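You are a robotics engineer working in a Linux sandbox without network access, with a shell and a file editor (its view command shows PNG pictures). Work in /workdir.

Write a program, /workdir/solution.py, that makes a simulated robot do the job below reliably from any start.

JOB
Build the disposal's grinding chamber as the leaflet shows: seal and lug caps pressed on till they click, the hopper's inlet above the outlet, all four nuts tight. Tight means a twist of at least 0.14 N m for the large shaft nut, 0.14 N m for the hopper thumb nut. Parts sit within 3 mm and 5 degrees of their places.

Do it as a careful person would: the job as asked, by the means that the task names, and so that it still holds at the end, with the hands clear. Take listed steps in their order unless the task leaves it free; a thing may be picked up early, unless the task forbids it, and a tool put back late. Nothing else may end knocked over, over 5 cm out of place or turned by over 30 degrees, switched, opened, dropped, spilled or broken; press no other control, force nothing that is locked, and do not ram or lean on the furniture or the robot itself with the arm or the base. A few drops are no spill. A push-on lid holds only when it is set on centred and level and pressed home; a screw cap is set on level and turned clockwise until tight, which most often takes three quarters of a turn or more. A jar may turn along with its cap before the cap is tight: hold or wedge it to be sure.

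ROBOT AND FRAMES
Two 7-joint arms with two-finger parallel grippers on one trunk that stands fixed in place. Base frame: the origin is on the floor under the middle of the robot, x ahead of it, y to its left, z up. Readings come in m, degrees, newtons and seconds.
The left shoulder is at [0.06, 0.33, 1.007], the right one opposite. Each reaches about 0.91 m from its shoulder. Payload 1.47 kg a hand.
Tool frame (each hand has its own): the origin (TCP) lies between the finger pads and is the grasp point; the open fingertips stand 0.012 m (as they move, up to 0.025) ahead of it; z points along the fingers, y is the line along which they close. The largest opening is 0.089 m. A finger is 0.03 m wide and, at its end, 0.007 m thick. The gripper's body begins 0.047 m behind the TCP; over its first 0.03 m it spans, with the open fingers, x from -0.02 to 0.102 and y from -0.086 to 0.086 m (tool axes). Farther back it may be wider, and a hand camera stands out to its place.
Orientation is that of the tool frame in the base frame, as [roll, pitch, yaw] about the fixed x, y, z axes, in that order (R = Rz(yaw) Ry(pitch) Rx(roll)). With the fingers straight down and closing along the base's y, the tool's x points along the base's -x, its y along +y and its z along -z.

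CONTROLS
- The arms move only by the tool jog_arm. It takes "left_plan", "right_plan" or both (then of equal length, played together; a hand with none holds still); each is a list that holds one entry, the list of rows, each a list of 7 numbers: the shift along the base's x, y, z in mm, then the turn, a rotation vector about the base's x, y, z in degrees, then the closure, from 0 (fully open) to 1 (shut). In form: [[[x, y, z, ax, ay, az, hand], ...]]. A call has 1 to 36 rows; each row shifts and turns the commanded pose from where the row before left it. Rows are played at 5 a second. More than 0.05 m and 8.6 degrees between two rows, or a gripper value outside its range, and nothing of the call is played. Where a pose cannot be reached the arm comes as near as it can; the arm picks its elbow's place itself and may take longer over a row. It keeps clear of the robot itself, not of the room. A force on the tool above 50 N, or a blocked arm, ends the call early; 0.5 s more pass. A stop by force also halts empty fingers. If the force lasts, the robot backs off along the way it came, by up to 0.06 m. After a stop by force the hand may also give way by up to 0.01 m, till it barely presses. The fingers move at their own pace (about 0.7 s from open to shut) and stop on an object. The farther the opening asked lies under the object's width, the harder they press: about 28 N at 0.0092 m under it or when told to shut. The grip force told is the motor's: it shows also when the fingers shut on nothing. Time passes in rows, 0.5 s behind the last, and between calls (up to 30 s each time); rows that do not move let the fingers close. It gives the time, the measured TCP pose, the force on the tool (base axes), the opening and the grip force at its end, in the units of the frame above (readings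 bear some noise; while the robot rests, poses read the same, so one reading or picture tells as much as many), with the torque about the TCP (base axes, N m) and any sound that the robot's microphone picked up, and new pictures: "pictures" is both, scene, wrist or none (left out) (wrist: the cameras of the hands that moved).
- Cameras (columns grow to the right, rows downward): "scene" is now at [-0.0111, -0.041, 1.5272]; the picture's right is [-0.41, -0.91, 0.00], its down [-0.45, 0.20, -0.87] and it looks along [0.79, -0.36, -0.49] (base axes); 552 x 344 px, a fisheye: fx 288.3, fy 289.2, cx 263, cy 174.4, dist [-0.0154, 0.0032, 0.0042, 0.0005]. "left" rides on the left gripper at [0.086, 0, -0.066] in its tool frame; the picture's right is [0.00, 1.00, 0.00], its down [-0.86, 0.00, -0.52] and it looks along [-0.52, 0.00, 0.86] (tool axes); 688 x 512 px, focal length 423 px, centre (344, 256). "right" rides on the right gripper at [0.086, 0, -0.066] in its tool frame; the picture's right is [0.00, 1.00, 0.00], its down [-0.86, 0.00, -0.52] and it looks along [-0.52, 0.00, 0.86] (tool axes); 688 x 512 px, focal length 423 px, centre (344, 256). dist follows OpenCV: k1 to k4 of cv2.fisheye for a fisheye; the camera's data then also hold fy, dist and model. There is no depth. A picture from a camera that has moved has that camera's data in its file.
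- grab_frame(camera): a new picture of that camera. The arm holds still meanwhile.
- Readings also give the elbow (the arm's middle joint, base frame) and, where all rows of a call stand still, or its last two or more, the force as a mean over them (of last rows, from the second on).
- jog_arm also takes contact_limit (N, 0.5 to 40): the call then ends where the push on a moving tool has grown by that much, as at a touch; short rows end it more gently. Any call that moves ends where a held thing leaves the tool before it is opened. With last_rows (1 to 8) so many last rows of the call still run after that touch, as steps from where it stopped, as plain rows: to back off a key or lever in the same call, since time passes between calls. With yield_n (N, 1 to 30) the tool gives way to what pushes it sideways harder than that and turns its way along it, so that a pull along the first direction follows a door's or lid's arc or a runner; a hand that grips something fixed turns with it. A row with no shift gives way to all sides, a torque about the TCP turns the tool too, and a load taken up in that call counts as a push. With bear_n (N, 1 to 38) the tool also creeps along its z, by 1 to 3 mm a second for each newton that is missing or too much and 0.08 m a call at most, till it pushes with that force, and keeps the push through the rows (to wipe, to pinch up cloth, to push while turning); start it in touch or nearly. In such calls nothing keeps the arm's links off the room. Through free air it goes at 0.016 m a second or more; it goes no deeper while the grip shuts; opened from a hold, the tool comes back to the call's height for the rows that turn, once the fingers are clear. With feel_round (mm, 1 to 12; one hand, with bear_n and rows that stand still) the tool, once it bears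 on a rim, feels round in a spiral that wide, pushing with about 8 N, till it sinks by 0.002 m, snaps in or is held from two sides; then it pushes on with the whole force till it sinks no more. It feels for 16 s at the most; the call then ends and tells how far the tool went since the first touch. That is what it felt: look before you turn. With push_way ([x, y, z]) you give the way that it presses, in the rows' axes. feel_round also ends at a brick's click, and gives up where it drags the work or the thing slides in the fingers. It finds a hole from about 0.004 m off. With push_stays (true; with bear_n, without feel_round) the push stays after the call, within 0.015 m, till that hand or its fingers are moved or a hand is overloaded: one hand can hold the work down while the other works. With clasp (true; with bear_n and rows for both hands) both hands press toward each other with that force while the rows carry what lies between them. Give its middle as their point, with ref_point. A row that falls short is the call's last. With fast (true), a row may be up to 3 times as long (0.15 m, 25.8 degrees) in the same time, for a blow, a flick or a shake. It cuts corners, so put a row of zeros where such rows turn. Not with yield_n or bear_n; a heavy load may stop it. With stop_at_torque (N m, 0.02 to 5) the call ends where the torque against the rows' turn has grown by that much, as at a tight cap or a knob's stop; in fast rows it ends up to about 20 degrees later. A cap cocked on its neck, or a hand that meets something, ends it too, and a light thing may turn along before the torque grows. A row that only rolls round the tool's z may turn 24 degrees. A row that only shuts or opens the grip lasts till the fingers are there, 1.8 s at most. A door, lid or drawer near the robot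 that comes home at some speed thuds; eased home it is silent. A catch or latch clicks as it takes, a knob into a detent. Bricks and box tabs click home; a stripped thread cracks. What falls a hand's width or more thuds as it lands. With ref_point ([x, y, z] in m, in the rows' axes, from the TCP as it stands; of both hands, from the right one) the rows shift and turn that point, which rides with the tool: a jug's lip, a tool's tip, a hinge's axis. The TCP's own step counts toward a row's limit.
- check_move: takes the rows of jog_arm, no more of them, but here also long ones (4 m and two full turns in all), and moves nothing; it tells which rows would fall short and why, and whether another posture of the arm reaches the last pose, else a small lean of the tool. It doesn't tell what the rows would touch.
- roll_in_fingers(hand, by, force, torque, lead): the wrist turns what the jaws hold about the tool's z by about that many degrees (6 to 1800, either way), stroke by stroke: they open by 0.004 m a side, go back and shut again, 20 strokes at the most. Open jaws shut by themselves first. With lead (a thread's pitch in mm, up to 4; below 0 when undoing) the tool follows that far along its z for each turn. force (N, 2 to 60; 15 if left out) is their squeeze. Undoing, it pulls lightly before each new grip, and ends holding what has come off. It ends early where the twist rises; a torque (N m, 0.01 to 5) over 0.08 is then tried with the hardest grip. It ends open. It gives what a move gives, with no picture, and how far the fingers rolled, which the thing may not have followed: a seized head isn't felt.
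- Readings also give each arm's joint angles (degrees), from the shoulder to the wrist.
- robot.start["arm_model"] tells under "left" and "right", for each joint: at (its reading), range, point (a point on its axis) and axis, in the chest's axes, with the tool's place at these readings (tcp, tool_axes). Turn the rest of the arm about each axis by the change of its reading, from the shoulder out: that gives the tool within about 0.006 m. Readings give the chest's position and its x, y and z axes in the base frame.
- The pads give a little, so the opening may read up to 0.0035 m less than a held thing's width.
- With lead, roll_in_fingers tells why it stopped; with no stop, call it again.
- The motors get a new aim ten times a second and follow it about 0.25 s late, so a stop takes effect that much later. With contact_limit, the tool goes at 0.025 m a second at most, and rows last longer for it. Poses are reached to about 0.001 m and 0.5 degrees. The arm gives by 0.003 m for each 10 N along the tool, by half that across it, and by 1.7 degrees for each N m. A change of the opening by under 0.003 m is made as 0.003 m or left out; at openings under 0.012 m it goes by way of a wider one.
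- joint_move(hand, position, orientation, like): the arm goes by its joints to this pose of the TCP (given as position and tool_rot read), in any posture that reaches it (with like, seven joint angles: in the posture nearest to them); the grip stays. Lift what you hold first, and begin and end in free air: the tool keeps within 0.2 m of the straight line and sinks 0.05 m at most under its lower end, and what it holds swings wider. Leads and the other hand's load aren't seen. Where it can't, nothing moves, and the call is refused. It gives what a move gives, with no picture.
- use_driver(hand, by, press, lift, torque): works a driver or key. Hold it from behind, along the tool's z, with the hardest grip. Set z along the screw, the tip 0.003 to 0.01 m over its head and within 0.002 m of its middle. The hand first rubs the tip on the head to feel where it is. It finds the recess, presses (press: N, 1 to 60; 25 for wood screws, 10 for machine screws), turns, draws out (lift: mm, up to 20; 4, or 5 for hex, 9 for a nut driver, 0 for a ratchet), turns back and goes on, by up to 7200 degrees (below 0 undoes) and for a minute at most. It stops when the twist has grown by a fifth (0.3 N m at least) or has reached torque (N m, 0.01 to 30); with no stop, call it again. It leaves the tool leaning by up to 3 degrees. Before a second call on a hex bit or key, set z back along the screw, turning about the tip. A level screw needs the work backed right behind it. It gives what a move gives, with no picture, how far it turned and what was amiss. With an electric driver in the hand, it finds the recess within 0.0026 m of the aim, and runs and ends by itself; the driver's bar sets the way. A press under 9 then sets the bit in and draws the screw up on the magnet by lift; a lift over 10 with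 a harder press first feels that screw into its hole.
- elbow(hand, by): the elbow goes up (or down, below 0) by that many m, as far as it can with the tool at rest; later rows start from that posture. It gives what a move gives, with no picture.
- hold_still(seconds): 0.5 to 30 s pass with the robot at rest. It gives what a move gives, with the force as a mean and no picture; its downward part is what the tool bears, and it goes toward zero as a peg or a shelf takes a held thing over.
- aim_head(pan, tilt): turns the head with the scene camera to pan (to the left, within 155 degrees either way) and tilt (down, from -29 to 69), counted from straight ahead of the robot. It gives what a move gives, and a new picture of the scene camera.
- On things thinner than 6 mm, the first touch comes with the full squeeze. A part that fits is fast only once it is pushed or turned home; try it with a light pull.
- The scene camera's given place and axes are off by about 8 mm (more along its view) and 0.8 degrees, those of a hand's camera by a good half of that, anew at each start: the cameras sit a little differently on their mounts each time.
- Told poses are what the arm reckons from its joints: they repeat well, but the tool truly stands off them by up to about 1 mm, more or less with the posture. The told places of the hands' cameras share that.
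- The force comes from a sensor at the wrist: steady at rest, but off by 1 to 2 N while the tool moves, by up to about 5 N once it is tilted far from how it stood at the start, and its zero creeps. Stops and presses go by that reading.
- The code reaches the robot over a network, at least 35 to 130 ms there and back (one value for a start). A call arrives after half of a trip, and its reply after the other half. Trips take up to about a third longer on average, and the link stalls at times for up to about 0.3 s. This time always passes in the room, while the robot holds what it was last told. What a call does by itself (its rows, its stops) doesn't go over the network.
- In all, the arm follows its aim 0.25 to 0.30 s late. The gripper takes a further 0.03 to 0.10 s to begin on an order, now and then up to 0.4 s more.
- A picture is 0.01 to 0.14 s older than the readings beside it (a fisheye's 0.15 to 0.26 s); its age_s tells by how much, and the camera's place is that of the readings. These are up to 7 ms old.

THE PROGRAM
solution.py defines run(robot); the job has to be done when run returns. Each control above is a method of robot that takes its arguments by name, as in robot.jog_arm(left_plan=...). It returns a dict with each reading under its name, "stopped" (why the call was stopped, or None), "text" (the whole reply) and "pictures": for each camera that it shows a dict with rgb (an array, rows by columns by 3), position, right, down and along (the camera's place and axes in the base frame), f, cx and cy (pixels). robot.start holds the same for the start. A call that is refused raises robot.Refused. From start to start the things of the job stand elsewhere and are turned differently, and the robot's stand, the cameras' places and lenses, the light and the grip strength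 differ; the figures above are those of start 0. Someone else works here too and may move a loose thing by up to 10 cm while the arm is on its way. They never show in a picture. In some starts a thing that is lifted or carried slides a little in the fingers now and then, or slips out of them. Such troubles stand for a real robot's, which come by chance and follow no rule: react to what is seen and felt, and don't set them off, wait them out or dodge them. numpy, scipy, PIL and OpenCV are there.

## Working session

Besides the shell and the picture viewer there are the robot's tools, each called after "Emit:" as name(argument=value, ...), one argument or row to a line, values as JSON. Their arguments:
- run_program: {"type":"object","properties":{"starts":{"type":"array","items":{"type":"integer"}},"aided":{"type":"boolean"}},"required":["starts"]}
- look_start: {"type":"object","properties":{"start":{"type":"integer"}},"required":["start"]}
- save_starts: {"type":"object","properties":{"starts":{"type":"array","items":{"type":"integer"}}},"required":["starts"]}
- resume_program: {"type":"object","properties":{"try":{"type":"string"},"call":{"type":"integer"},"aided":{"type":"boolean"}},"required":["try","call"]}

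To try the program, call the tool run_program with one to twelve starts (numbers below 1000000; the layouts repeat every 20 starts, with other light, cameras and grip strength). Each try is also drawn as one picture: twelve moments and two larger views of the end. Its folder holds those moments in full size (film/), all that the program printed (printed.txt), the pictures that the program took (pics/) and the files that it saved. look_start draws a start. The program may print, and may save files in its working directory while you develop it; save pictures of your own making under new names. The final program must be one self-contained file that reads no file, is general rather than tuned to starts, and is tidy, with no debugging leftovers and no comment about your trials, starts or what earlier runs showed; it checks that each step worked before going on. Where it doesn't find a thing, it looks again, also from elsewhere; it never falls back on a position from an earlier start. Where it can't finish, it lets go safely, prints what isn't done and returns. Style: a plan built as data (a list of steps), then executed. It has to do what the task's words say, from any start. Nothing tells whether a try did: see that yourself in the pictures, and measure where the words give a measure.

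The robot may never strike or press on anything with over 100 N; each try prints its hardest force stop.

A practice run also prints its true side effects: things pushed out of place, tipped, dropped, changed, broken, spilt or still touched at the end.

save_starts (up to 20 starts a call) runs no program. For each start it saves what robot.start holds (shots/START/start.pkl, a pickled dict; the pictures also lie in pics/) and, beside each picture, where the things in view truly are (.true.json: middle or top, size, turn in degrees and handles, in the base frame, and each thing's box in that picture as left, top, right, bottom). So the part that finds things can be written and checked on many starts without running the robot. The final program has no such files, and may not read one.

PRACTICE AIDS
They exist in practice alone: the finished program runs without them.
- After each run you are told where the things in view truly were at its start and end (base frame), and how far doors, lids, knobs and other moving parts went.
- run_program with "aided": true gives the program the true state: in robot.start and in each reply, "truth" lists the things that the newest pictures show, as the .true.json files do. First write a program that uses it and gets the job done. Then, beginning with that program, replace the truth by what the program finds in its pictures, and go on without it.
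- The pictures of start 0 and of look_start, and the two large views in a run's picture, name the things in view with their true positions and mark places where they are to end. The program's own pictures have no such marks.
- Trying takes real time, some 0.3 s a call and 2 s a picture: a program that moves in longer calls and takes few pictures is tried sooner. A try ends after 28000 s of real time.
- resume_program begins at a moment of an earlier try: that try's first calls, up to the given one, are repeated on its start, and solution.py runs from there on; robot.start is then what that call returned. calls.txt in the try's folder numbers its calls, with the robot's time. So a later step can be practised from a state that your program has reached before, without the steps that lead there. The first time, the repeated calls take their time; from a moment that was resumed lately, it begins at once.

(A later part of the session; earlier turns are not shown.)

View /tmp/m.png

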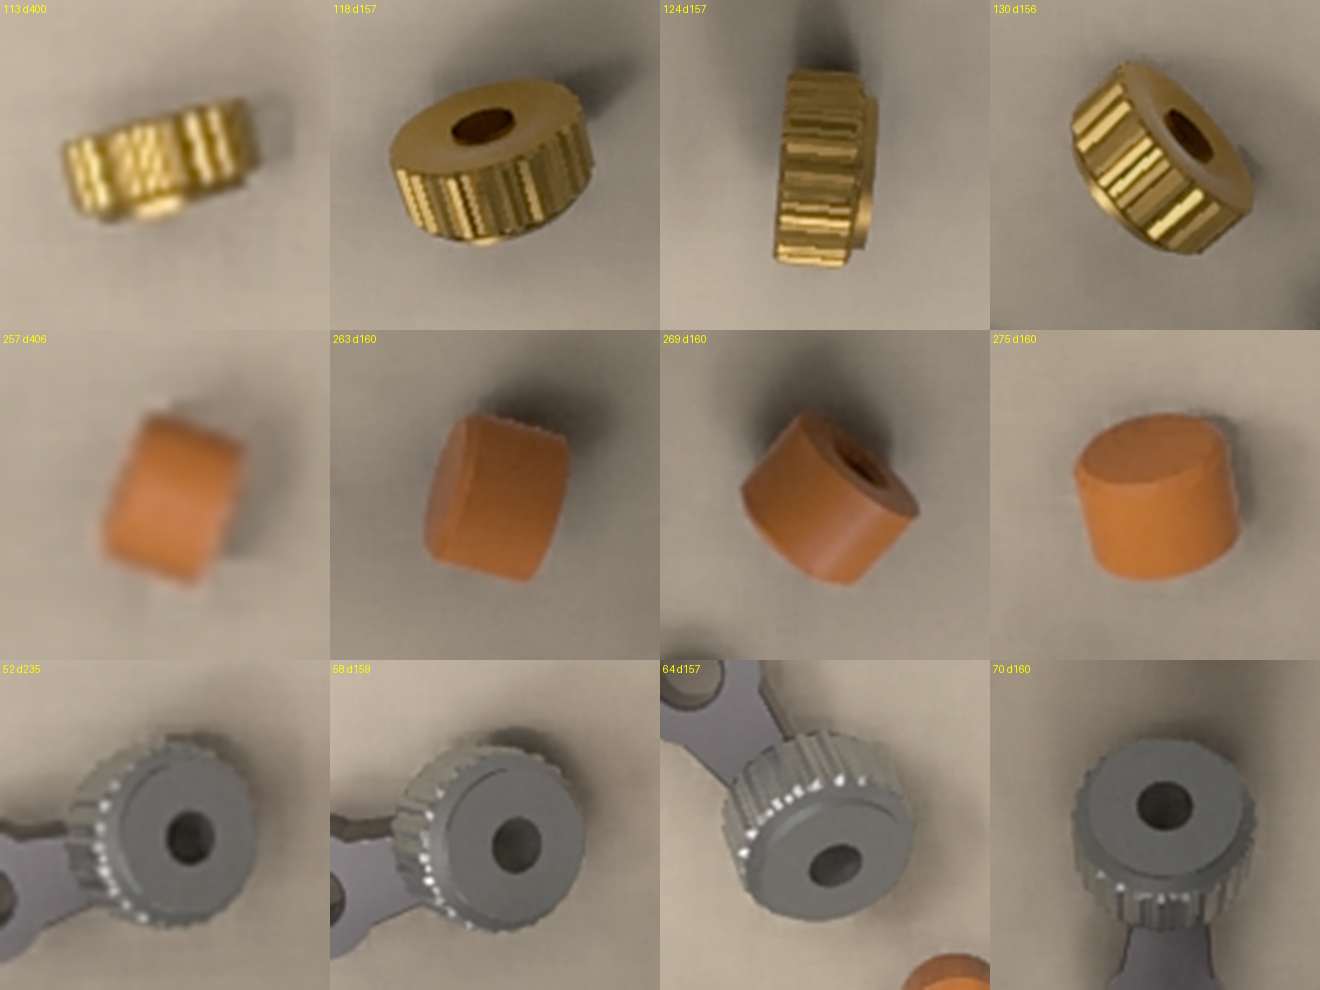

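```bash
cd /workdir; wc -l src/*.py; cat src/a_geometry.py src/b_catalogue.py
```

```text
  199 src/a_geometry.py
  157 src/b_catalogue.py
  158 src/c_vision.py
  186 src/d_arm.py
  300 src/e_bench.py
  234 src/f_work.py
  482 src/g_build.py
 1716 total
"""Builds the grinding chamber of a waste disposal as its leaflet shows.

Every part is known by its shape and found by fitting that shape's edges to the hand cameras' pictures.
Lengths are in mm, angles in degrees, and poses are 4x4 matrices in the base frame.
"""
import re
from copy import copy
from dataclasses import dataclass, replace
from functools import lru_cache

import cv2
import numpy as np
from scipy.spatial.transform import Rotation

inv, norm = np.linalg.inv, np.linalg.norm
UP = np.array([0.0, 0.0, 1.0])


class Trouble(Exception):
    """Something did not go as intended."""


# ---------------------------------------------------------------- geometry

def spin(vector):
    return Rotation.from_rotvec(vector, degrees=True).as_matrix()


def unspin(matrix):
    return Rotation.from_matrix(matrix).as_rotvec(degrees=True)


def frame(place=(0, 0, 0), axes=np.eye(3)):
    pose = np.eye(4)
    pose[:3, :3], pose[:3, 3] = axes, place
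    return pose


def level(place=(0, 0, 0), yaw=0.0):
    return frame(place, spin(yaw * UP))


def shifted(pose, by):
    return frame(pose[:3, 3] + by, pose[:3, :3])


def apply(pose, points):
    return points @ pose[:3, :3].T + pose[:3, 3]


def heading(angle):
    angle = np.radians(angle)
    return np.stack([np.cos(angle), np.sin(angle), 0 * angle], -1)


def bearing(vector):
    return float(np.degrees(np.arctan2(vector[1], vector[0])))


def yaw_of(pose):
    return bearing(pose[:3, 0])


def tilt_of(pose):
    return float(np.degrees(np.arccos(np.clip(pose[2, 2], -1, 1))))


def wrap(angle, period=360):
    return (angle + period / 2) % period - period / 2


def apart(a, b):
    """Level distance between two poses."""
    return float(norm(a[:2, 3] - b[:2, 3]))


def attitude(azimuth, lean=0.0):
    """Axes of a tool that points down, its camera toward the azimuth and its fingers leaning that way."""
    return spin(azimuth * UP) @ spin([0, -lean, 0]) @ np.diag([1.0, -1.0, -1.0])


class Round:
    """A tube. `show` lists its edges that can be seen: top, bottom, sides, the hole's top and its low end."""

    def __init__(self, radius, low, high, hole=0.0, at=np.eye(4), show="tbsh", rough=False):
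        self.radius, self.low, self.high, self.hole = radius, low, high, hole
        self.at, self.back, self.show, self.rough = at, inv(at), show, rough

    def edges(self, eye):
        for mark, radius, z in (("t", self.radius, self.high), ("b", self.radius, self.low),
                                ("h", self.hole, self.high), ("l", self.hole, self.low)):
            if mark in self.show and radius:
                angles = np.linspace(0, 360, int(12 + 1.8 * radius), endpoint=False)
                yield radius * heading(angles) + z * UP, heading(angles + 90)
        if "s" in self.show:
            half = np.degrees(np.arccos(min(1.0, self.radius / norm(eye[:2]))))
            heights = np.linspace(self.low, self.high, 7 + int((self.high - self.low) / 4))[1:-1, None] * UP
            for side in (-half, half):
                yield self.radius * heading(bearing(eye) + side) + heights, np.tile(UP, (len(heights), 1))

    def hides(self, points, eye, skin=0.2):
        rays = eye - points
        ends = np.clip((np.array([[self.low + skin], [self.high - skin]]) - points[:, 2]) / (rays[:, 2] + 1e-9), 0, 1)
        first, last = ends.min(0), ends.max(0)
        start, way = points[:, :2], rays[:, :2]
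        nearest = np.clip(-(start * way).sum(1) / ((way * way).sum(1) + 1e-9), first, last)
        off = [norm(start + way * t[:, None], axis=1) for t in (nearest, first, last)]
        return (last > first) & (off[0] < self.radius - skin) & (np.maximum(off[1], off[2]) > self.hole + skin)

    def gap(self, points):
        off = norm(points[:, :2], axis=1)
        across = np.maximum(off - self.radius, self.hole - off) if self.hole else off - self.radius
        return np.maximum(across, np.maximum(self.low - points[:, 2], points[:, 2] - self.high))

    def skin(self):
        ring = self.radius * heading(np.linspace(0, 360, int(8 + self.radius / 2), endpoint=False))
        return np.concatenate([ring + z * UP for z in np.linspace(self.low, self.high, 3 + int((self.high - self.low) / 40))])


class Slab:
    """A prism over a convex, counterclockwise outline. `show` lists its top and bottom edges that can be seen.

    If it is `joined` to another solid, the side that closes the outline shows no edge.
    """

    def __init__(self, outline, low, high, at=np.eye(4), show="tb", rough=False, joined=False):
        self.joined, self.corners = joined, np.c_[np.array(outline, float), np.zeros(len(outline))]
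        self.low, self.high, self.at, self.back, self.show, self.rough = low, high, at, inv(at), show, rough
        self.sides = np.roll(self.corners, -1, 0) - self.corners
        outward = np.cross(self.sides, UP) / norm(self.sides, axis=1)[:, None]
        self.normals = np.r_[outward, [UP, -UP]]
        self.offsets = np.r_[(outward * self.corners).sum(1), high, -low]

    def rim(self, spacing):
        counts = np.ceil(norm(self.sides, axis=1) / spacing).astype(int)
        counts[-1] *= not self.joined
        shares = np.concatenate([(np.arange(n) + 0.5) / n for n in counts if n])[:, None]
        sides = np.repeat(self.sides, counts, 0)
        return np.repeat(self.corners, counts, 0) + shares * sides, sides / norm(sides, axis=1)[:, None]

    def edges(self, eye):
        points, ways = self.rim(np.sqrt(norm(self.sides, axis=1).max()) / 2)
        for mark, z in (("t", self.high), ("b", self.low)):
            if mark in self.show:
                yield points + z * UP, ways

    def hides(self, points, eye, skin=0.2):
        slopes = (eye - points) @ self.normals.T + 1e-9
        crossings = (self.offsets - skin - points @ self.normals.T) / slopes
        return np.where(slopes < 0, crossings, 0).max(1) < np.where(slopes > 0, crossings, 1).min(1).clip(None, 1)

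    def gap(self, points):
        return (points @ self.normals.T - self.offsets).max(1)

    def skin(self):
        rim = np.r_[self.corners, self.rim(3 + norm(self.sides, axis=1).max() / 15)[0]]
        return np.concatenate([rim + z * UP for z in np.linspace(self.low, self.high, int(2 + (self.high - self.low) / 15))])


def box(xs, ys, zs, **more):
    (x0, x1), (y0, y1) = sorted(xs), sorted(ys)
    return Slab([(x0, y0), (x1, y0), (x1, y1), (x0, y1)], *sorted(zs), **more)


def mirrored(half):
    """The outline that has these corners, given outward along x, on either side of the x axis."""
    return [(x, -y) for x, y in half] + half[::-1]


class Shape:
    """A rigid set of solids."""

    def __init__(self, *solids):
        self.solids = solids
        self.skin = np.concatenate([apply(s.at, s.skin()) for s in solids])
        self.radius, self.size = norm(self.skin[:, :2], axis=1).max(), norm(self.skin, axis=1).max()
        self.low, self.high = self.skin[:, 2].min(), self.skin[:, 2].max()

    def placed(self, pose):
        """Its solids, moved to a pose."""
        for solid in map(copy, self.solids):
            solid.at = pose @ solid.at
            solid.back = inv(solid.at)
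            yield solid

    def edges(self, eye, rough):
        """Points and directions of the edges that face the eye; the rough ones only serve to find the shape."""
        found = [(apply(s.at, points), ways @ s.at[:3, :3].T) for s in self.solids if rough or not s.rough
                 for points, ways in s.edges(apply(s.back, eye))]
        points, ways = (np.concatenate(column) for column in zip(*found))
        open_ = ~self.hides(points, eye)
        return points[open_], ways[open_]

    def hides(self, points, eye):
        return np.any([s.hides(apply(s.back, points), apply(s.back, eye)) for s in self.solids], 0)

    def gap(self, points):
        return np.min([s.gap(apply(s.back, points)) for s in self.solids], 0)


# ---------------------------------------------------------------- the things of the job

@dataclass(eq=False)
class Grip:
    """How a kind of part is held."""
    width: float                # opening of the fingers on it
    tips: float                 # height of the fingertips over its underside
    offset: float = 0.0         # from its axis to the wall that is pinched; 0 to hold it across
    slack: float = 10.0         # how much wider the fingers open around it
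    squeeze: float = 15.0       # how far under its width they are told to shut
    lean: float = 25.0          # the most that the tool may lean
    step: float = 15.0          # the azimuths at which it can be held are multiples of this
    soft: bool = False          # whether it squashes in the fingers

    @property
    def wide(self):
        return self.width + self.slack


@dataclass(eq=False)
class Kind:
    name: str
    shape: Shape
    period: float = 0.0         # the turn after which it looks the same; 0 if it is round
    hue: float | None = None    # None if it is grey or black
    face: tuple = (0, 0, 0)     # inner radius, outer radius and height of a face that shows its colour
    likes: tuple = (0,)         # turns after which it looks nearly the same
    grip: Grip | None = None
    quarters: int = 0           # the quarter turns by which it has tumbled

    @property
    def big(self):
        return self.shape.radius > 40


@dataclass(eq=False)
class Thing:
    kind: Kind
    pose: np.ndarray
    score: float = 0.0          # the share of its edges in view that the pictures show
    support: float = 0.0        # how many more of them they show than chance would

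    @property
    def shape(self):
        return self.kind.shape

    @property
    def place(self):
        return self.pose[:3, 3]

    def gap(self, points):
        return self.shape.gap(apply(inv(self.pose), points))


STUDS = [level(92 * heading(angle), angle) for angle in (90, 210, 330)]
PINS = [level((x, 0, 0)) for x in (-31, 31)]
FLANGE = 121.0                  # the motor's origin is the top of its flange, this far above the table
TRAY_FLOOR = 4.0
STICKS = 12.0
FINGER = 15.0                   # half of a finger's width


def ears(low, high, root):
    return [Slab(mirrored([root, (95.8, 10.5), (102.8, 4.8)]), low, high, level(yaw=yaw_of(stud)), joined=True)
            for stud in STUDS]


def pipe(radius, height, start, end):
    return Round(radius, start, end, at=frame(height * UP, spin([90, 0, 0])), show="ts", rough=True)


def mark(radius, height, at=np.eye(4)):
    """A circle that is drawn on a face."""
    return Round(radius, height - 0.01, height, radius, at, show="t")


TRAY = [box((-125, 125), (-165, 165), (0, TRAY_FLOOR), show=""),
        *[box((121 * s, 124 * s), (-155, 155), (0, 11), show="t") for s in (-1, 1)],
        *[box((-115, 115), (160.5 * s, 163.5 * s), (0, 11), show="t") for s in (-1, 1)]]
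RACK = np.array([-35.5, -90.0, STICKS])     # the middle of the two sticks on the hopper's tray


MOTOR = Kind("motor", Shape(
    Round(69.05, -5.8, 0, show="tb"), Round(49.17, 0, 3.55, 44.06, show="tbhl"),
    Round(8.7, 0, 8.8), Round(6.2, 8.8, 19, show="s"), Round(6.2, 19, 39, show=""),
    Round(4, 39, 49.2, show="s"), Round(3, 49.2, 50.1, show="t"),
    *ears(-5.8, 0, (66.7, 17.5)),
    *[solid for stud in STUDS for solid in (
        Round(8.9, 0, 8, at=stud), Round(2.85, 8, 25.3, at=stud, show="s"), Round(2.1, 25.3, 26.1, at=stud, show="t"))],
    Round(64.4, -32.2, -5.8, show="b", rough=True), Round(63.3, -103.5, -32.2, show="bs", rough=True), pipe(14.3, -18, 60, 87.5),
    box((-100, 100), (-100, 100), (-FLANGE, -103.5), show="t", rough=True)), period=360, likes=(0, 120, 240))
PARTS_TRAY = Kind("parts tray", Shape(*TRAY), period=180)
HOPPER_TRAY = Kind("hopper tray", Shape(*TRAY, *[
    box((-65, 65), (y - 2.8, y + 2.8), (TRAY_FLOOR - STICKS, 0), at=level(RACK), show="") for y in (-35, 35)]), period=180)

SEAL = Kind("shaft seal", Shape(Round(17.9, 0, 8.8, 9.6, show="tbshl"), mark(15.6, 8.8), mark(12.9, 8.8)), hue=135, face=(10, 17.5, 9),
            grip=Grip(36, 1.5, squeeze=4, lean=0, soft=True))
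SPACER = Kind("shaft spacer", Shape(Round(13, 0, 10, 6.8, show="tbshl")), hue=218, face=(8, 12, 10),
              grip=Grip(25.5, 1.5, lean=15))
FLYWHEEL = Kind("flywheel", Shape(
    Round(47, 0, 4), Round(14, 4, 20, 6.75, show="tbs"),
    *[solid for pin in PINS for solid in (Round(3.45, 4, 13, at=pin), Round(2.5, 13, 19, at=pin, show="ts"))],
    *[mark(2.6, 4, level(39 * heading(side + angle))) for side in (90, 270) for angle in range(-40, 41, 20)]),
    period=180, face=(16, 44, 4), grip=Grip(26.4, 5.5, lean=40))
SHAFT_NUT = Kind("shaft nut", Shape(Round(12.3, 0, 12.1, 4.25, show="th"), Round(12.8, 3, 11.2, 5, show="bs")),
                 hue=42, face=(6, 12, 12), grip=Grip(26, 3, lean=0))
LUG = Kind("swivel lug", Shape(Round(8.5, 0, 9, 4, show="tbsl"), mark(4.5, 9), Slab(mirrored([(6.2, 5.8), (15.3, 4.15)]), 0, 9, joined=True)),
           period=360, face=(5, 7.5, 9), grip=Grip(16.8, 1.5, lean=15, step=180))
CAP = Kind("lug cap", Shape(Round(7.45, 0, 9.15), Round(6.5, 9.15, 10, show="t")), hue=22, face=(1, 6, 10), grip=Grip(14.8, 1.5, lean=0))
RING = Kind("grind ring", Shape(Round(54, 0, 36, 50.35, show="tbshl")), face=(51.5, 53, 36),
            grip=Grip(5.5, 24.5, offset=51.2, slack=11, lean=15))
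GASKET = Kind("body gasket", Shape(Round(63.7, 1.4, 8.1, 54.65, show="tbshl"), Round(63, 0, 1.4, 55.5, show="")), hue=6, face=(57, 62, 8),
              grip=Grip(10.7, 1.5, offset=58.5, lean=0))
HOPPER = Kind("hopper", Shape(
    Round(68, 0, 5, 55, show="tbs"), Round(58.5, 5, 60, 55, show="tbs"),
    *[Round(58.5 - 4 * k, 60 + 5.75 * (k - 1), 60 + 5.75 * k, 37.8, show="") for k in (1, 2, 3, 4)],
    Round(42.5, 83, 105, 37.8), *ears(0, 5, (65.6, 17.7)),
    *[mark(4.35, 5, stud) for stud in STUDS], pipe(10.4, 45.7, 58, 85.3)),
    period=360, face=(39, 41.5, 105), likes=(0, 120, 240), grip=Grip(83.5, 89, slack=5.5))
THUMB_NUT = Kind("thumb nut", Shape(Round(10.4, 0, 12, 3.35, show="th"), Round(10.9, 3, 11.2, 5, show="bs"), mark(6.5, 12)),
                 face=(4.5, 9.5, 12), grip=Grip(22, 3, lean=0))


def postures(kind, *upturned):
    """The ways in which a small round part may rest after a fall: upright, on its rim and, if that shows, upside down."""
    radius, height, hole = kind.grip.width / 2, kind.shape.high, kind.shape.solids[0].hole
    lying = Round(radius, -height / 2, height / 2, hole, frame(radius * UP, spin([90, 0, 0])), "tbshl")
    on_rim = replace(kind, shape=Shape(lying), period=360, likes=(0, 180), face=(0, 3, 2 * radius), grip=Grip(height, 8.5, step=180), quarters=1)
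    return [kind, on_rim, *([replace(kind, shape=Shape(*upturned), quarters=2)] if upturned else [])]


POSTURES = {kinds[0].name: kinds for kinds in (
    postures(SEAL, *SEAL.shape.solids[:1]),
    postures(SPACER),
    postures(SHAFT_NUT, *SHAFT_NUT.shape.solids),
    postures(CAP, Round(7.45, 0.85, 10, 3.4), mark(2.5, 9)),
    postures(THUMB_NUT, Round(9.6, 9, 12, 3, show="tbh"), Round(10.9, 0.8, 9, 5, show="tbs")))}


def fingertips(opening):
    """How far the fingertips stand ahead of the TCP."""
    return float(np.sqrt(52 ** 2 - (opening - 20) ** 2 / 4) - 27)


@lru_cache(None)
def hand_kind(opening, whole=False):
    tip, half = fingertips(opening), opening / 2
    fingers = [solid for s in (-1, 1) for solid in (
        box((-FINGER, FINGER), (s * half, s * (half + 7)), (tip - 17, tip)),
        box((-FINGER, FINGER), (s * half, s * (half + 13)), (tip - 45, tip - 17)),
        box((-FINGER, FINGER), (s * half, s * (half + 26)), (tip - 58, tip - 45)),
        box((-FINGER, FINGER), (s * half, s * max(64, half + 42)), (-75, tip - 58)))]
    body = [box((-20, 26), (-52, 52), (-110, -47)), Round(42, -300, -110),
            box((-57, -20), (-22, 22), (-122, -78)), box((72, 104), (-17, 17), (-100, -60))]
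    return Kind("hand", Shape(*fingers, *(body if whole else [])))
```

```bash
cd /workdir; cat src/c_vision.py src/d_arm.py
```

```text
# ---------------------------------------------------------------- vision

WIDE = (5, 4, 3, 2, 1.5, 1, 1)  # pixels within which a fit looks for edges, round by round, if it starts from a poor guess


class View:
    """A picture, with the camera's pose corrected by the error of its mount."""

    def __init__(self, picture, mount=np.eye(4), hand=None):
        axes = Rotation.from_matrix(np.array([picture[name] for name in ("right", "down", "along")]).T).as_matrix()
        self.told, self.mount, self.hand = frame(1000 * np.array(picture["position"]), axes), mount, hand
        self.focal = np.array([picture["f"], picture.get("fy", picture["f"])])
        self.centre = np.array([picture["cx"], picture["cy"]]) - 0.5
        self.fisheye = picture.get("dist")
        self.rgb = np.asarray(picture["rgb"], np.float32)
        self.image = cv2.GaussianBlur(np.log(self.rgb + 25), (0, 0), 0.7)

    @property
    def pose(self):
        return self.told @ self.mount

    @property
    def eye(self):
        return self.pose[:3, 3]

    def project(self, points):
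        seen = apply(inv(self.pose), points)
        flat = seen[..., :2] / np.maximum(seen[..., 2:], 1.0)
        if self.fisheye is not None:
            off = norm(flat, axis=-1, keepdims=True) + 1e-9
            angle = np.arctan(off)
            flat = flat / off * angle * np.polyval([*self.fisheye[::-1], 1], angle ** 2)
        return flat * self.focal + self.centre

    def within(self, pixels, border=4):
        return ((pixels > border) & (pixels < np.array(self.rgb.shape[1::-1]) - 1 - border)).all(-1)

    def shows(self, points, others):
        """Which of the points lie in the picture and behind nothing."""
        shown = self.within(self.project(points))
        for thing in [*others, *([self.hand] if self.hand else [])]:
            back = inv(thing.pose)
            if shown.any():
                shown[shown] = ~thing.shape.hides(apply(back, points[shown]), apply(back, self.eye))
        return shown

    def sample(self, image, pixels, how=cv2.INTER_LINEAR):
        return cv2.remap(image, pixels.astype(np.float32), None, how, borderMode=cv2.BORDER_REPLICATE)

    def colours(self, grid):
        """Hue, saturation and brightness at a grid of points, with the picture's colour cast taken out."""
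        some = self.rgb[::4, ::4] + 5
        white = 255 * np.median(some / some.mean(2, keepdims=True), (0, 1))
        return cv2.split(cv2.cvtColor(self.sample(self.rgb, self.project(grid)) / white, cv2.COLOR_RGB2HSV))

    def nearest_edges(self, points, ways, width):
        """For each point of an edge: the edge's normal in the picture, the pixel where it shows, and how clearly."""
        pixels = self.project(points)
        along = self.project(points + 0.1 * ways) - pixels
        along /= norm(along, axis=1)[:, None] + 1e-12
        normals = along[:, ::-1] * [-1, 1]
        steps = np.arange(-np.ceil(2.5 * width) - 1.5, np.ceil(2.5 * width) + 1.6, 0.5)
        lines = pixels[:, None] + normals[:, None] * steps[:, None]
        profile = sum(self.sample(self.image, lines + side * along[:, None], cv2.INTER_CUBIC) for side in (-1, 0, 1)) / 3
        slope = norm(profile[:, 2:] - profile[:, :-2], axis=2) / np.sqrt(3)
        before, here, after, steps = slope[:, :-2], slope[:, 1:-1], slope[:, 2:], steps[2:-2]
        clear = ((here >= before) & (here > after)) * here ** 2 / (here ** 2 + 0.02 ** 2)
        best = np.arange(len(points)), (clear * here ** 0.3 * np.exp(-0.5 * (steps / (1.3 * width)) ** 2)).argmax(1)
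        fine = 0.25 * (before[best] - after[best]) / (before[best] - 2 * here[best] + after[best] - 1e-9)
        return normals, pixels + normals * (steps[best[1]] + fine.clip(-0.5, 0.5))[:, None], clear[best]

    def edge_map(self, grid):
        """Edges on a level grid of points, as vectors of twice their direction, at most 1 long."""
        pixels = self.project(grid)
        spacing = norm(pixels[len(grid) // 2, len(grid) // 2] - pixels[len(grid) // 2, len(grid) // 2 - 1])
        image = self.sample(cv2.GaussianBlur(self.image, (0, 0), 0.3 + 0.35 * spacing), pixels)
        dx, dy = (cv2.Sobel(image, -1, *order, scale=1 / 8) for order in ((0, 1), (1, 0)))
        doubled = np.stack([(dy * dy - dx * dx).mean(2), -2 * (dx * dy).mean(2)], -1)
        doubled *= (self.within(pixels) / (norm(doubled, axis=2) + 0.025 ** 2))[..., None].astype(np.float32)
        return doubled


def fit(kind, pose, views, slack, others=(), widths=(3, 2, 1.5, 1, 1), joint=None, mount_slack=0.0, rough=False):
    """Moves a shape until its edges lie on those of the pictures, and tells how well they do.

    `slack` is the expected error of the pose along and about the axes of the frame `joint`, or else the base's;
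    `mount_slack` is that of the camera's mount, which is corrected in the views.
    """
    spread = np.r_[slack, np.zeros(6) + mount_slack] + 1e-4
    joint, total = frame(pose[:3, 3]) if joint is None else joint, np.zeros(12)
    axes, pivot = joint[:3, :3], joint[:3, 3]
    for width in widths:
        slopes, misses, weights, count = [], [], [], 0
        for view in views:
            points, ways = kind.shape.edges(apply(inv(pose), view.eye), rough)
            points, ways = apply(pose, points), ways @ pose[:3, :3].T
            shown = view.shows(points, others)
            count += len(points)
            if shown.any():
                points, camera = points[shown], view.pose[:3, :3]
                normals, found, clear = view.nearest_edges(points, ways[shown], width)
                pixels = view.project(points)
                push = np.stack([((view.project(points + 0.01 * e) - pixels) * normals).sum(1) * 100 for e in np.eye(3)], 1)
                slopes.append(np.c_[push @ axes, np.radians(np.cross(points - pivot, push) @ axes),
                                    -push @ camera, -np.radians(np.cross(points - view.eye, push) @ camera)])
                misses.append(((pixels - found) * normals).sum(1))
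                weights.append(clear)
        if not slopes:
            return Thing(kind, pose)
        slopes, misses, weights = np.concatenate(slopes), np.concatenate(misses), np.concatenate(weights)
        step = np.zeros(12)
        for _ in range(5):
            trust = slopes.T * weights / (1 + ((misses + slopes @ step) / (0.6 * width)) ** 2) / max(1, width) ** 2
            step = -np.linalg.solve(trust @ slopes + np.diag(spread ** -2), trust @ misses + total * spread ** -2)
        total += step
        pose = frame(pivot + axes @ step[:3], spin(axes @ step[3:6])) @ frame(-pivot) @ pose
        pivot = pivot + axes @ step[:3]
        for view in views:
            view.mount = view.mount @ frame(step[6:9], spin(step[9:]))
    matched = float(weights @ (abs(misses + slopes @ step) < 1))
    return Thing(kind, pose, matched / max(len(misses), 0.2 * count), matched - 0.3 * len(misses))


def search(kind, view, centre, reach, yaws=None):
    """The likeliest poses of an upright thing within `reach` of a point, at that point's height."""
    shape = kind.shape
    cell = float(np.clip(norm(view.eye - centre) / view.focal[0] * (1 + shape.radius / 100), 0.7, 4))
    if yaws is None:
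        yaws = np.arange(0, kind.period, np.degrees(2 * cell / shape.radius)) if kind.period else [0.0]
    half, pad = int(reach / cell) + 1, int(shape.radius / cell) + 2
    line = np.arange(-half - pad, half + pad + 1) * cell
    grid = np.stack(np.meshgrid(line, line, [0.0], indexing="ij"), -1)[:, :, 0] + centre
    edges_at = lru_cache(None)(lambda height: np.moveaxis(view.edge_map(grid + height * UP), 2, 0).copy())
    size = 2 * half + 1
    best, best_yaw = np.full((size, size), -1, np.float32), np.zeros((size, size))
    for yaw in yaws:
        pose = level(centre, yaw)
        points, ways = shape.edges(eye := apply(inv(pose), view.eye), True)
        chosen = np.flatnonzero(abs(ways[:, 2]) < 0.9)
        ways = ways - ways[:, 2:] * eye / eye[2]            # as they appear on a level plane
        ways /= norm(ways, axis=1)[:, None] + 1e-9
        chosen = chosen[np.linspace(0, len(chosen) - 1, min(len(chosen), 160)).astype(int)]
        total = np.zeros((size, size), np.float32)
        for point, way in zip(points[chosen] @ pose[:3, :3].T, ways[chosen] @ pose[:3, :3].T):
            i, j = np.round(point[:2] / cell).astype(int) + pad
            window = edges_at(round(point[2]))[:, i:i + size, j:j + size]
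            total += window[0] * np.float32(way[0] ** 2 - way[1] ** 2) + window[1] * np.float32(2 * way[0] * way[1])
        better = total / len(chosen) > best
        best[better], best_yaw[better] = total[better] / len(chosen), yaw
    poses, room = [], int(min(shape.radius, 12) / cell)
    for _ in range(3 if kind.big else 14):
        i, j = np.unravel_index(best.argmax(), best.shape)
        if best[i, j] > 0.05:
            poses.append(level(grid[i + pad, j + pad], best_yaw[i, j]))
        best[max(0, i - room):i + room + 1, max(0, j - room):j + room + 1] = -1
    return poses


# ---------------------------------------------------------------- an arm

FULL_OPENING = 89.0
CAMERA = np.array([86.0, 0.0, -66.0])           # in the tool frame
SIGHT = np.array([-0.43, 0.0, 0.903])           # the line of sight that passes just over the fingers
WRIST = np.array([0.0, 0.0, -265.0])
ROLL_LIMIT = 168.0
ROWS = 36
ELBOW = np.array([52.5, -190.0, 293.0])         # the outer end of the right elbow, from the shoulder of the upright arm
ELBOW_ROOM = 172.0                              # how far it should stand out at most, as a wall cabinet hangs beside it
UPRIGHT = (0, 0, 45, 98, 0, 82)                 # joint angles in which the arm stands upright within that room


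def viewpoint(target, azimuth, lean, distance):
    axes = attitude(azimuth, lean)
    return frame(target - axes @ (CAMERA + distance * SIGHT), axes)


class Arm:
    def __init__(self, robot, side):
        self.robot, self.side, self.readings = robot, side, robot.start
        model = robot.start["arm_model"][side]
        chest = frame(1000 * np.array(robot.start["chest position"]), np.array(robot.start["chest axes"]).T)
        self.zero, self.limits = np.array(model["at"]), np.array(model["range"])
        self.axes = np.array(model["axis"]) @ chest[:3, :3].T
        self.axes /= norm(self.axes, axis=1)[:, None]
        self.pivots = apply(chest, 1000 * np.array(model["point"]))
        self.tool = chest @ frame(1000 * np.array(model["tcp"]), spin(unspin(np.array(model["tool_axes"]).T)))
        self.shoulder = self.pivots[1]
        self.outward = np.sign(self.shoulder[1])
        self.asked, self.clicked = self.opening, False
        self.mount, self.calibrated = np.eye(4), False
        self.load, self.hold = None, np.eye(4)              # the part in the fingers and its pose in the tool frame
        self.taken = None                                   # how the part first showed there

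    # readings

    def reading(self, name):
        return np.array(self.readings[f"{self.side}_{name}"], float)

    @property
    def pose(self):
        return frame(1000 * self.reading("position"), Rotation.from_euler("xyz", self.reading("tool_rot"), degrees=True).as_matrix())

    @property
    def opening(self):
        return 1000 * float(self.reading("opening"))

    @property
    def grips(self):
        """Whether the fingers press on something."""
        return self.reading("finger_force") > 1.5 and self.opening > 2.5

    # kinematics

    def forward(self, joints):
        turned, moved = np.tile(np.eye(3), (len(joints), 1, 1)), np.zeros((len(joints), 3))
        axes, pivots = [], []
        for axis, pivot, angles in zip(self.axes, self.pivots, (joints - self.zero).T):
            axes.append(turned @ axis)
            pivots.append(turned @ pivot + moved)
            turned = turned @ spin(angles[:, None] * axis)
            moved = pivots[-1] - turned @ pivot
        return turned @ self.tool[:3, :3], turned @ self.tool[:3, 3] + moved, np.stack(axes, 1), np.stack(pivots, 1)

    def solve(self, poses):
        """Joint angles for the tool poses, and whether each is reached."""
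        poses = np.reshape(poses, (-1, 4, 4))
        way = poses[:, :3, 3] - self.shoulder
        joints = np.tile([0, 10, 0, 100, 0, 70, 0.0], (len(poses), 1))
        joints[:, 0] = np.sign(self.axes[0, 2]) * np.degrees(np.arctan2(way[:, 1], way[:, 0]))
        turned, _, axes, _ = self.forward(joints)
        camera = np.einsum("nji,nj->ni", turned, poses[:, :3, 0])
        joints[:, 6] = np.degrees(np.arctan2(camera[:, 1], camera[:, 0])) * np.sign((axes[:, 6] * turned[:, :, 2]).sum(1))
        free, lever = [0, 1, 3, 4, 5, 6], 250.0
        for count in range(25):
            if count == 8 and self.side == "right":         # tucks the elbow in, away from the wall cabinet
                joints[:, 2] = np.clip(-2.5 * joints[:, 1], -35, 20)
                joints[:, 0] -= joints[:, 2] / 2
            turned, place, axes, pivots = self.forward(joints)
            error = np.c_[poses[:, :3, 3] - place, lever * np.radians(unspin(poses[:, :3, :3] @ turned.transpose(0, 2, 1)))]
            slopes = np.concatenate([np.cross(axes, place[:, None] - pivots), lever * axes], 2)[:, free]
            step = np.linalg.solve(slopes @ slopes.transpose(0, 2, 1) + 100 * np.eye(6), slopes @ error[..., None])[..., 0]
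            joints[:, free] += np.degrees(step * np.minimum(1, 0.4 / (abs(step).max(1, keepdims=True) + 1e-9)))
            joints[:, 6] = wrap(joints[:, 6])
            joints[:, :6] = joints[:, :6].clip(self.limits[:6, 0] + 3, self.limits[:6, 1] - 3)
            joints[:, 3] = joints[:, 3].clip(30)
        return joints, (norm(error, axis=1) < 0.5) & (abs(joints[:, 6]) < ROLL_LIMIT)

    def crowding(self, joints):
        """By how much the elbow stands out beyond its room."""
        out = -Rotation.from_euler("ZYZ", joints[:, :3], degrees=True).apply(ELBOW)[:, 1]
        return (out - ELBOW_ROOM).clip(0) * (self.side == "right")

    def reaches(self, poses):
        return self.solve(poses)[1]

    def radial(self, point):
        return bearing(point - self.shoulder)

    def easiest(self, poses, costs, elbow_cost=0.0):
        """The cheapest of the poses that can be reached without folding the arm up, if there is one."""
        joints, reached = self.solve(poses)
        costs = np.where(reached & (joints[:, 3] < 168), costs + elbow_cost * self.crowding(joints), np.inf)
        return poses[costs.argmin()] if np.isfinite(costs).any() else None

    def drawn_in(self, pose):
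        """The pose, or the nearest one toward or away from the shoulder that can be reached."""
        outward, shifts = heading(self.radial(pose[:3, 3])), np.arange(-300, 200, 10)
        if (found := self.easiest([shifted(pose, by * outward) for by in shifts], abs(shifts))) is None:
            raise Trouble(f"the {self.side} arm can't get there")
        return found

    def vantage(self, point, turn, lean, distance):
        """A pose from which the camera sees the point, turned so far from the arm's line and leaning about that much."""
        azimuth, leans = self.radial(point) + turn, np.arange(0, 56, 5)
        pose = self.easiest([viewpoint(point, azimuth, a, distance) for a in leans], abs(leans - lean), 0.8)
        return self.drawn_in(viewpoint(point, azimuth, 55 if abs(turn) < 55 else lean, distance)) if pose is None else pose

    # motion

    def call(self, control, **arguments):
        try:
            self.readings = getattr(self.robot, control)(**arguments)
        except self.robot.Refused as refusal:
            raise Trouble(f"{control} was refused: {refusal}") from None
        self.clicked |= bool(re.search(r"heard.*(snap|click)", self.readings["text"]))
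        if self.load:
            self.load.pose = self.pose @ self.hold
        return self.readings["stopped"]

    def row(self, shift=(0, 0, 0), turn=(0, 0, 0), opening=None):
        opening = self.asked if opening is None else opening
        return [float(value) for value in (*shift, *turn, np.clip(1 - opening / FULL_OPENING, 0, 1))]

    def play(self, rows, **options):
        """Plays the rows, and tells why they were stopped, if they were."""
        for first in range(0, len(rows), ROWS):
            if stopped := self.call("jog_arm", **{f"{self.side}_plan": [rows[first:first + ROWS]]}, **options):
                return stopped
        return None

    def rows_to(self, goal, step):
        shift, turn = goal[:3, 3] - self.pose[:3, 3], unspin(goal[:3, :3] @ self.pose[:3, :3].T)
        count = int(max(norm(shift) / step, norm(turn) / 8)) + 1
        return [self.row(shift / count, turn / count)] * count

    def glide(self, goal, step=22.0):
        """Goes straight to the pose through free air."""
        if stopped := self.play(self.rows_to(goal, step)):
            raise Trouble(stopped)

    def rise(self, height, step=12.0):
        self.glide(shifted(self.pose, height * UP), step)

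    def feel(self, goal, step=2.0, limit=4.0):
        """Goes straight toward the pose, and tells whether it touched something."""
        return bool(self.play(self.rows_to(goal, step), contact_limit=limit))

    def swing(self, goal):
        """Goes to the pose by the joints, by way of the upright posture if the elbow would stand out too far on the direct way."""
        here, there = self.reading("joint angles"), self.solve(goal)[0][0]
        stops, crowding = [(goal, there)], self.crowding(np.linspace(here, there, 15))
        if crowding.max() > max(crowding[0], crowding[-1]) + 8:
            upright = np.array([*UPRIGHT, (here[6] + there[6]) / 2])
            axes, place, _, _ = self.forward(upright[None])
            stops.insert(0, (frame(place[0], axes[0]), upright))
        for pose, joints in stops:
            angles = Rotation.from_matrix(pose[:3, :3]).as_euler("xyz", degrees=True)
            if stopped := self.call("joint_move", hand=self.side, position=(pose[:3, 3] / 1000).tolist(),
                                    orientation=angles.tolist(), like=joints.tolist()):
                raise Trouble(stopped)

    def open_to(self, opening):
        self.asked = float(np.clip(opening, 0, FULL_OPENING))
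        self.play([self.row()])

    def settle(self):
        self.call("hold_still", seconds=0.5)

    def look(self):
        self.settle()
        picture = self.robot.grab_frame(camera=self.side)["pictures"][self.side]
        return View(picture, self.mount, Thing(hand_kind(round(self.opening)), self.pose))
```

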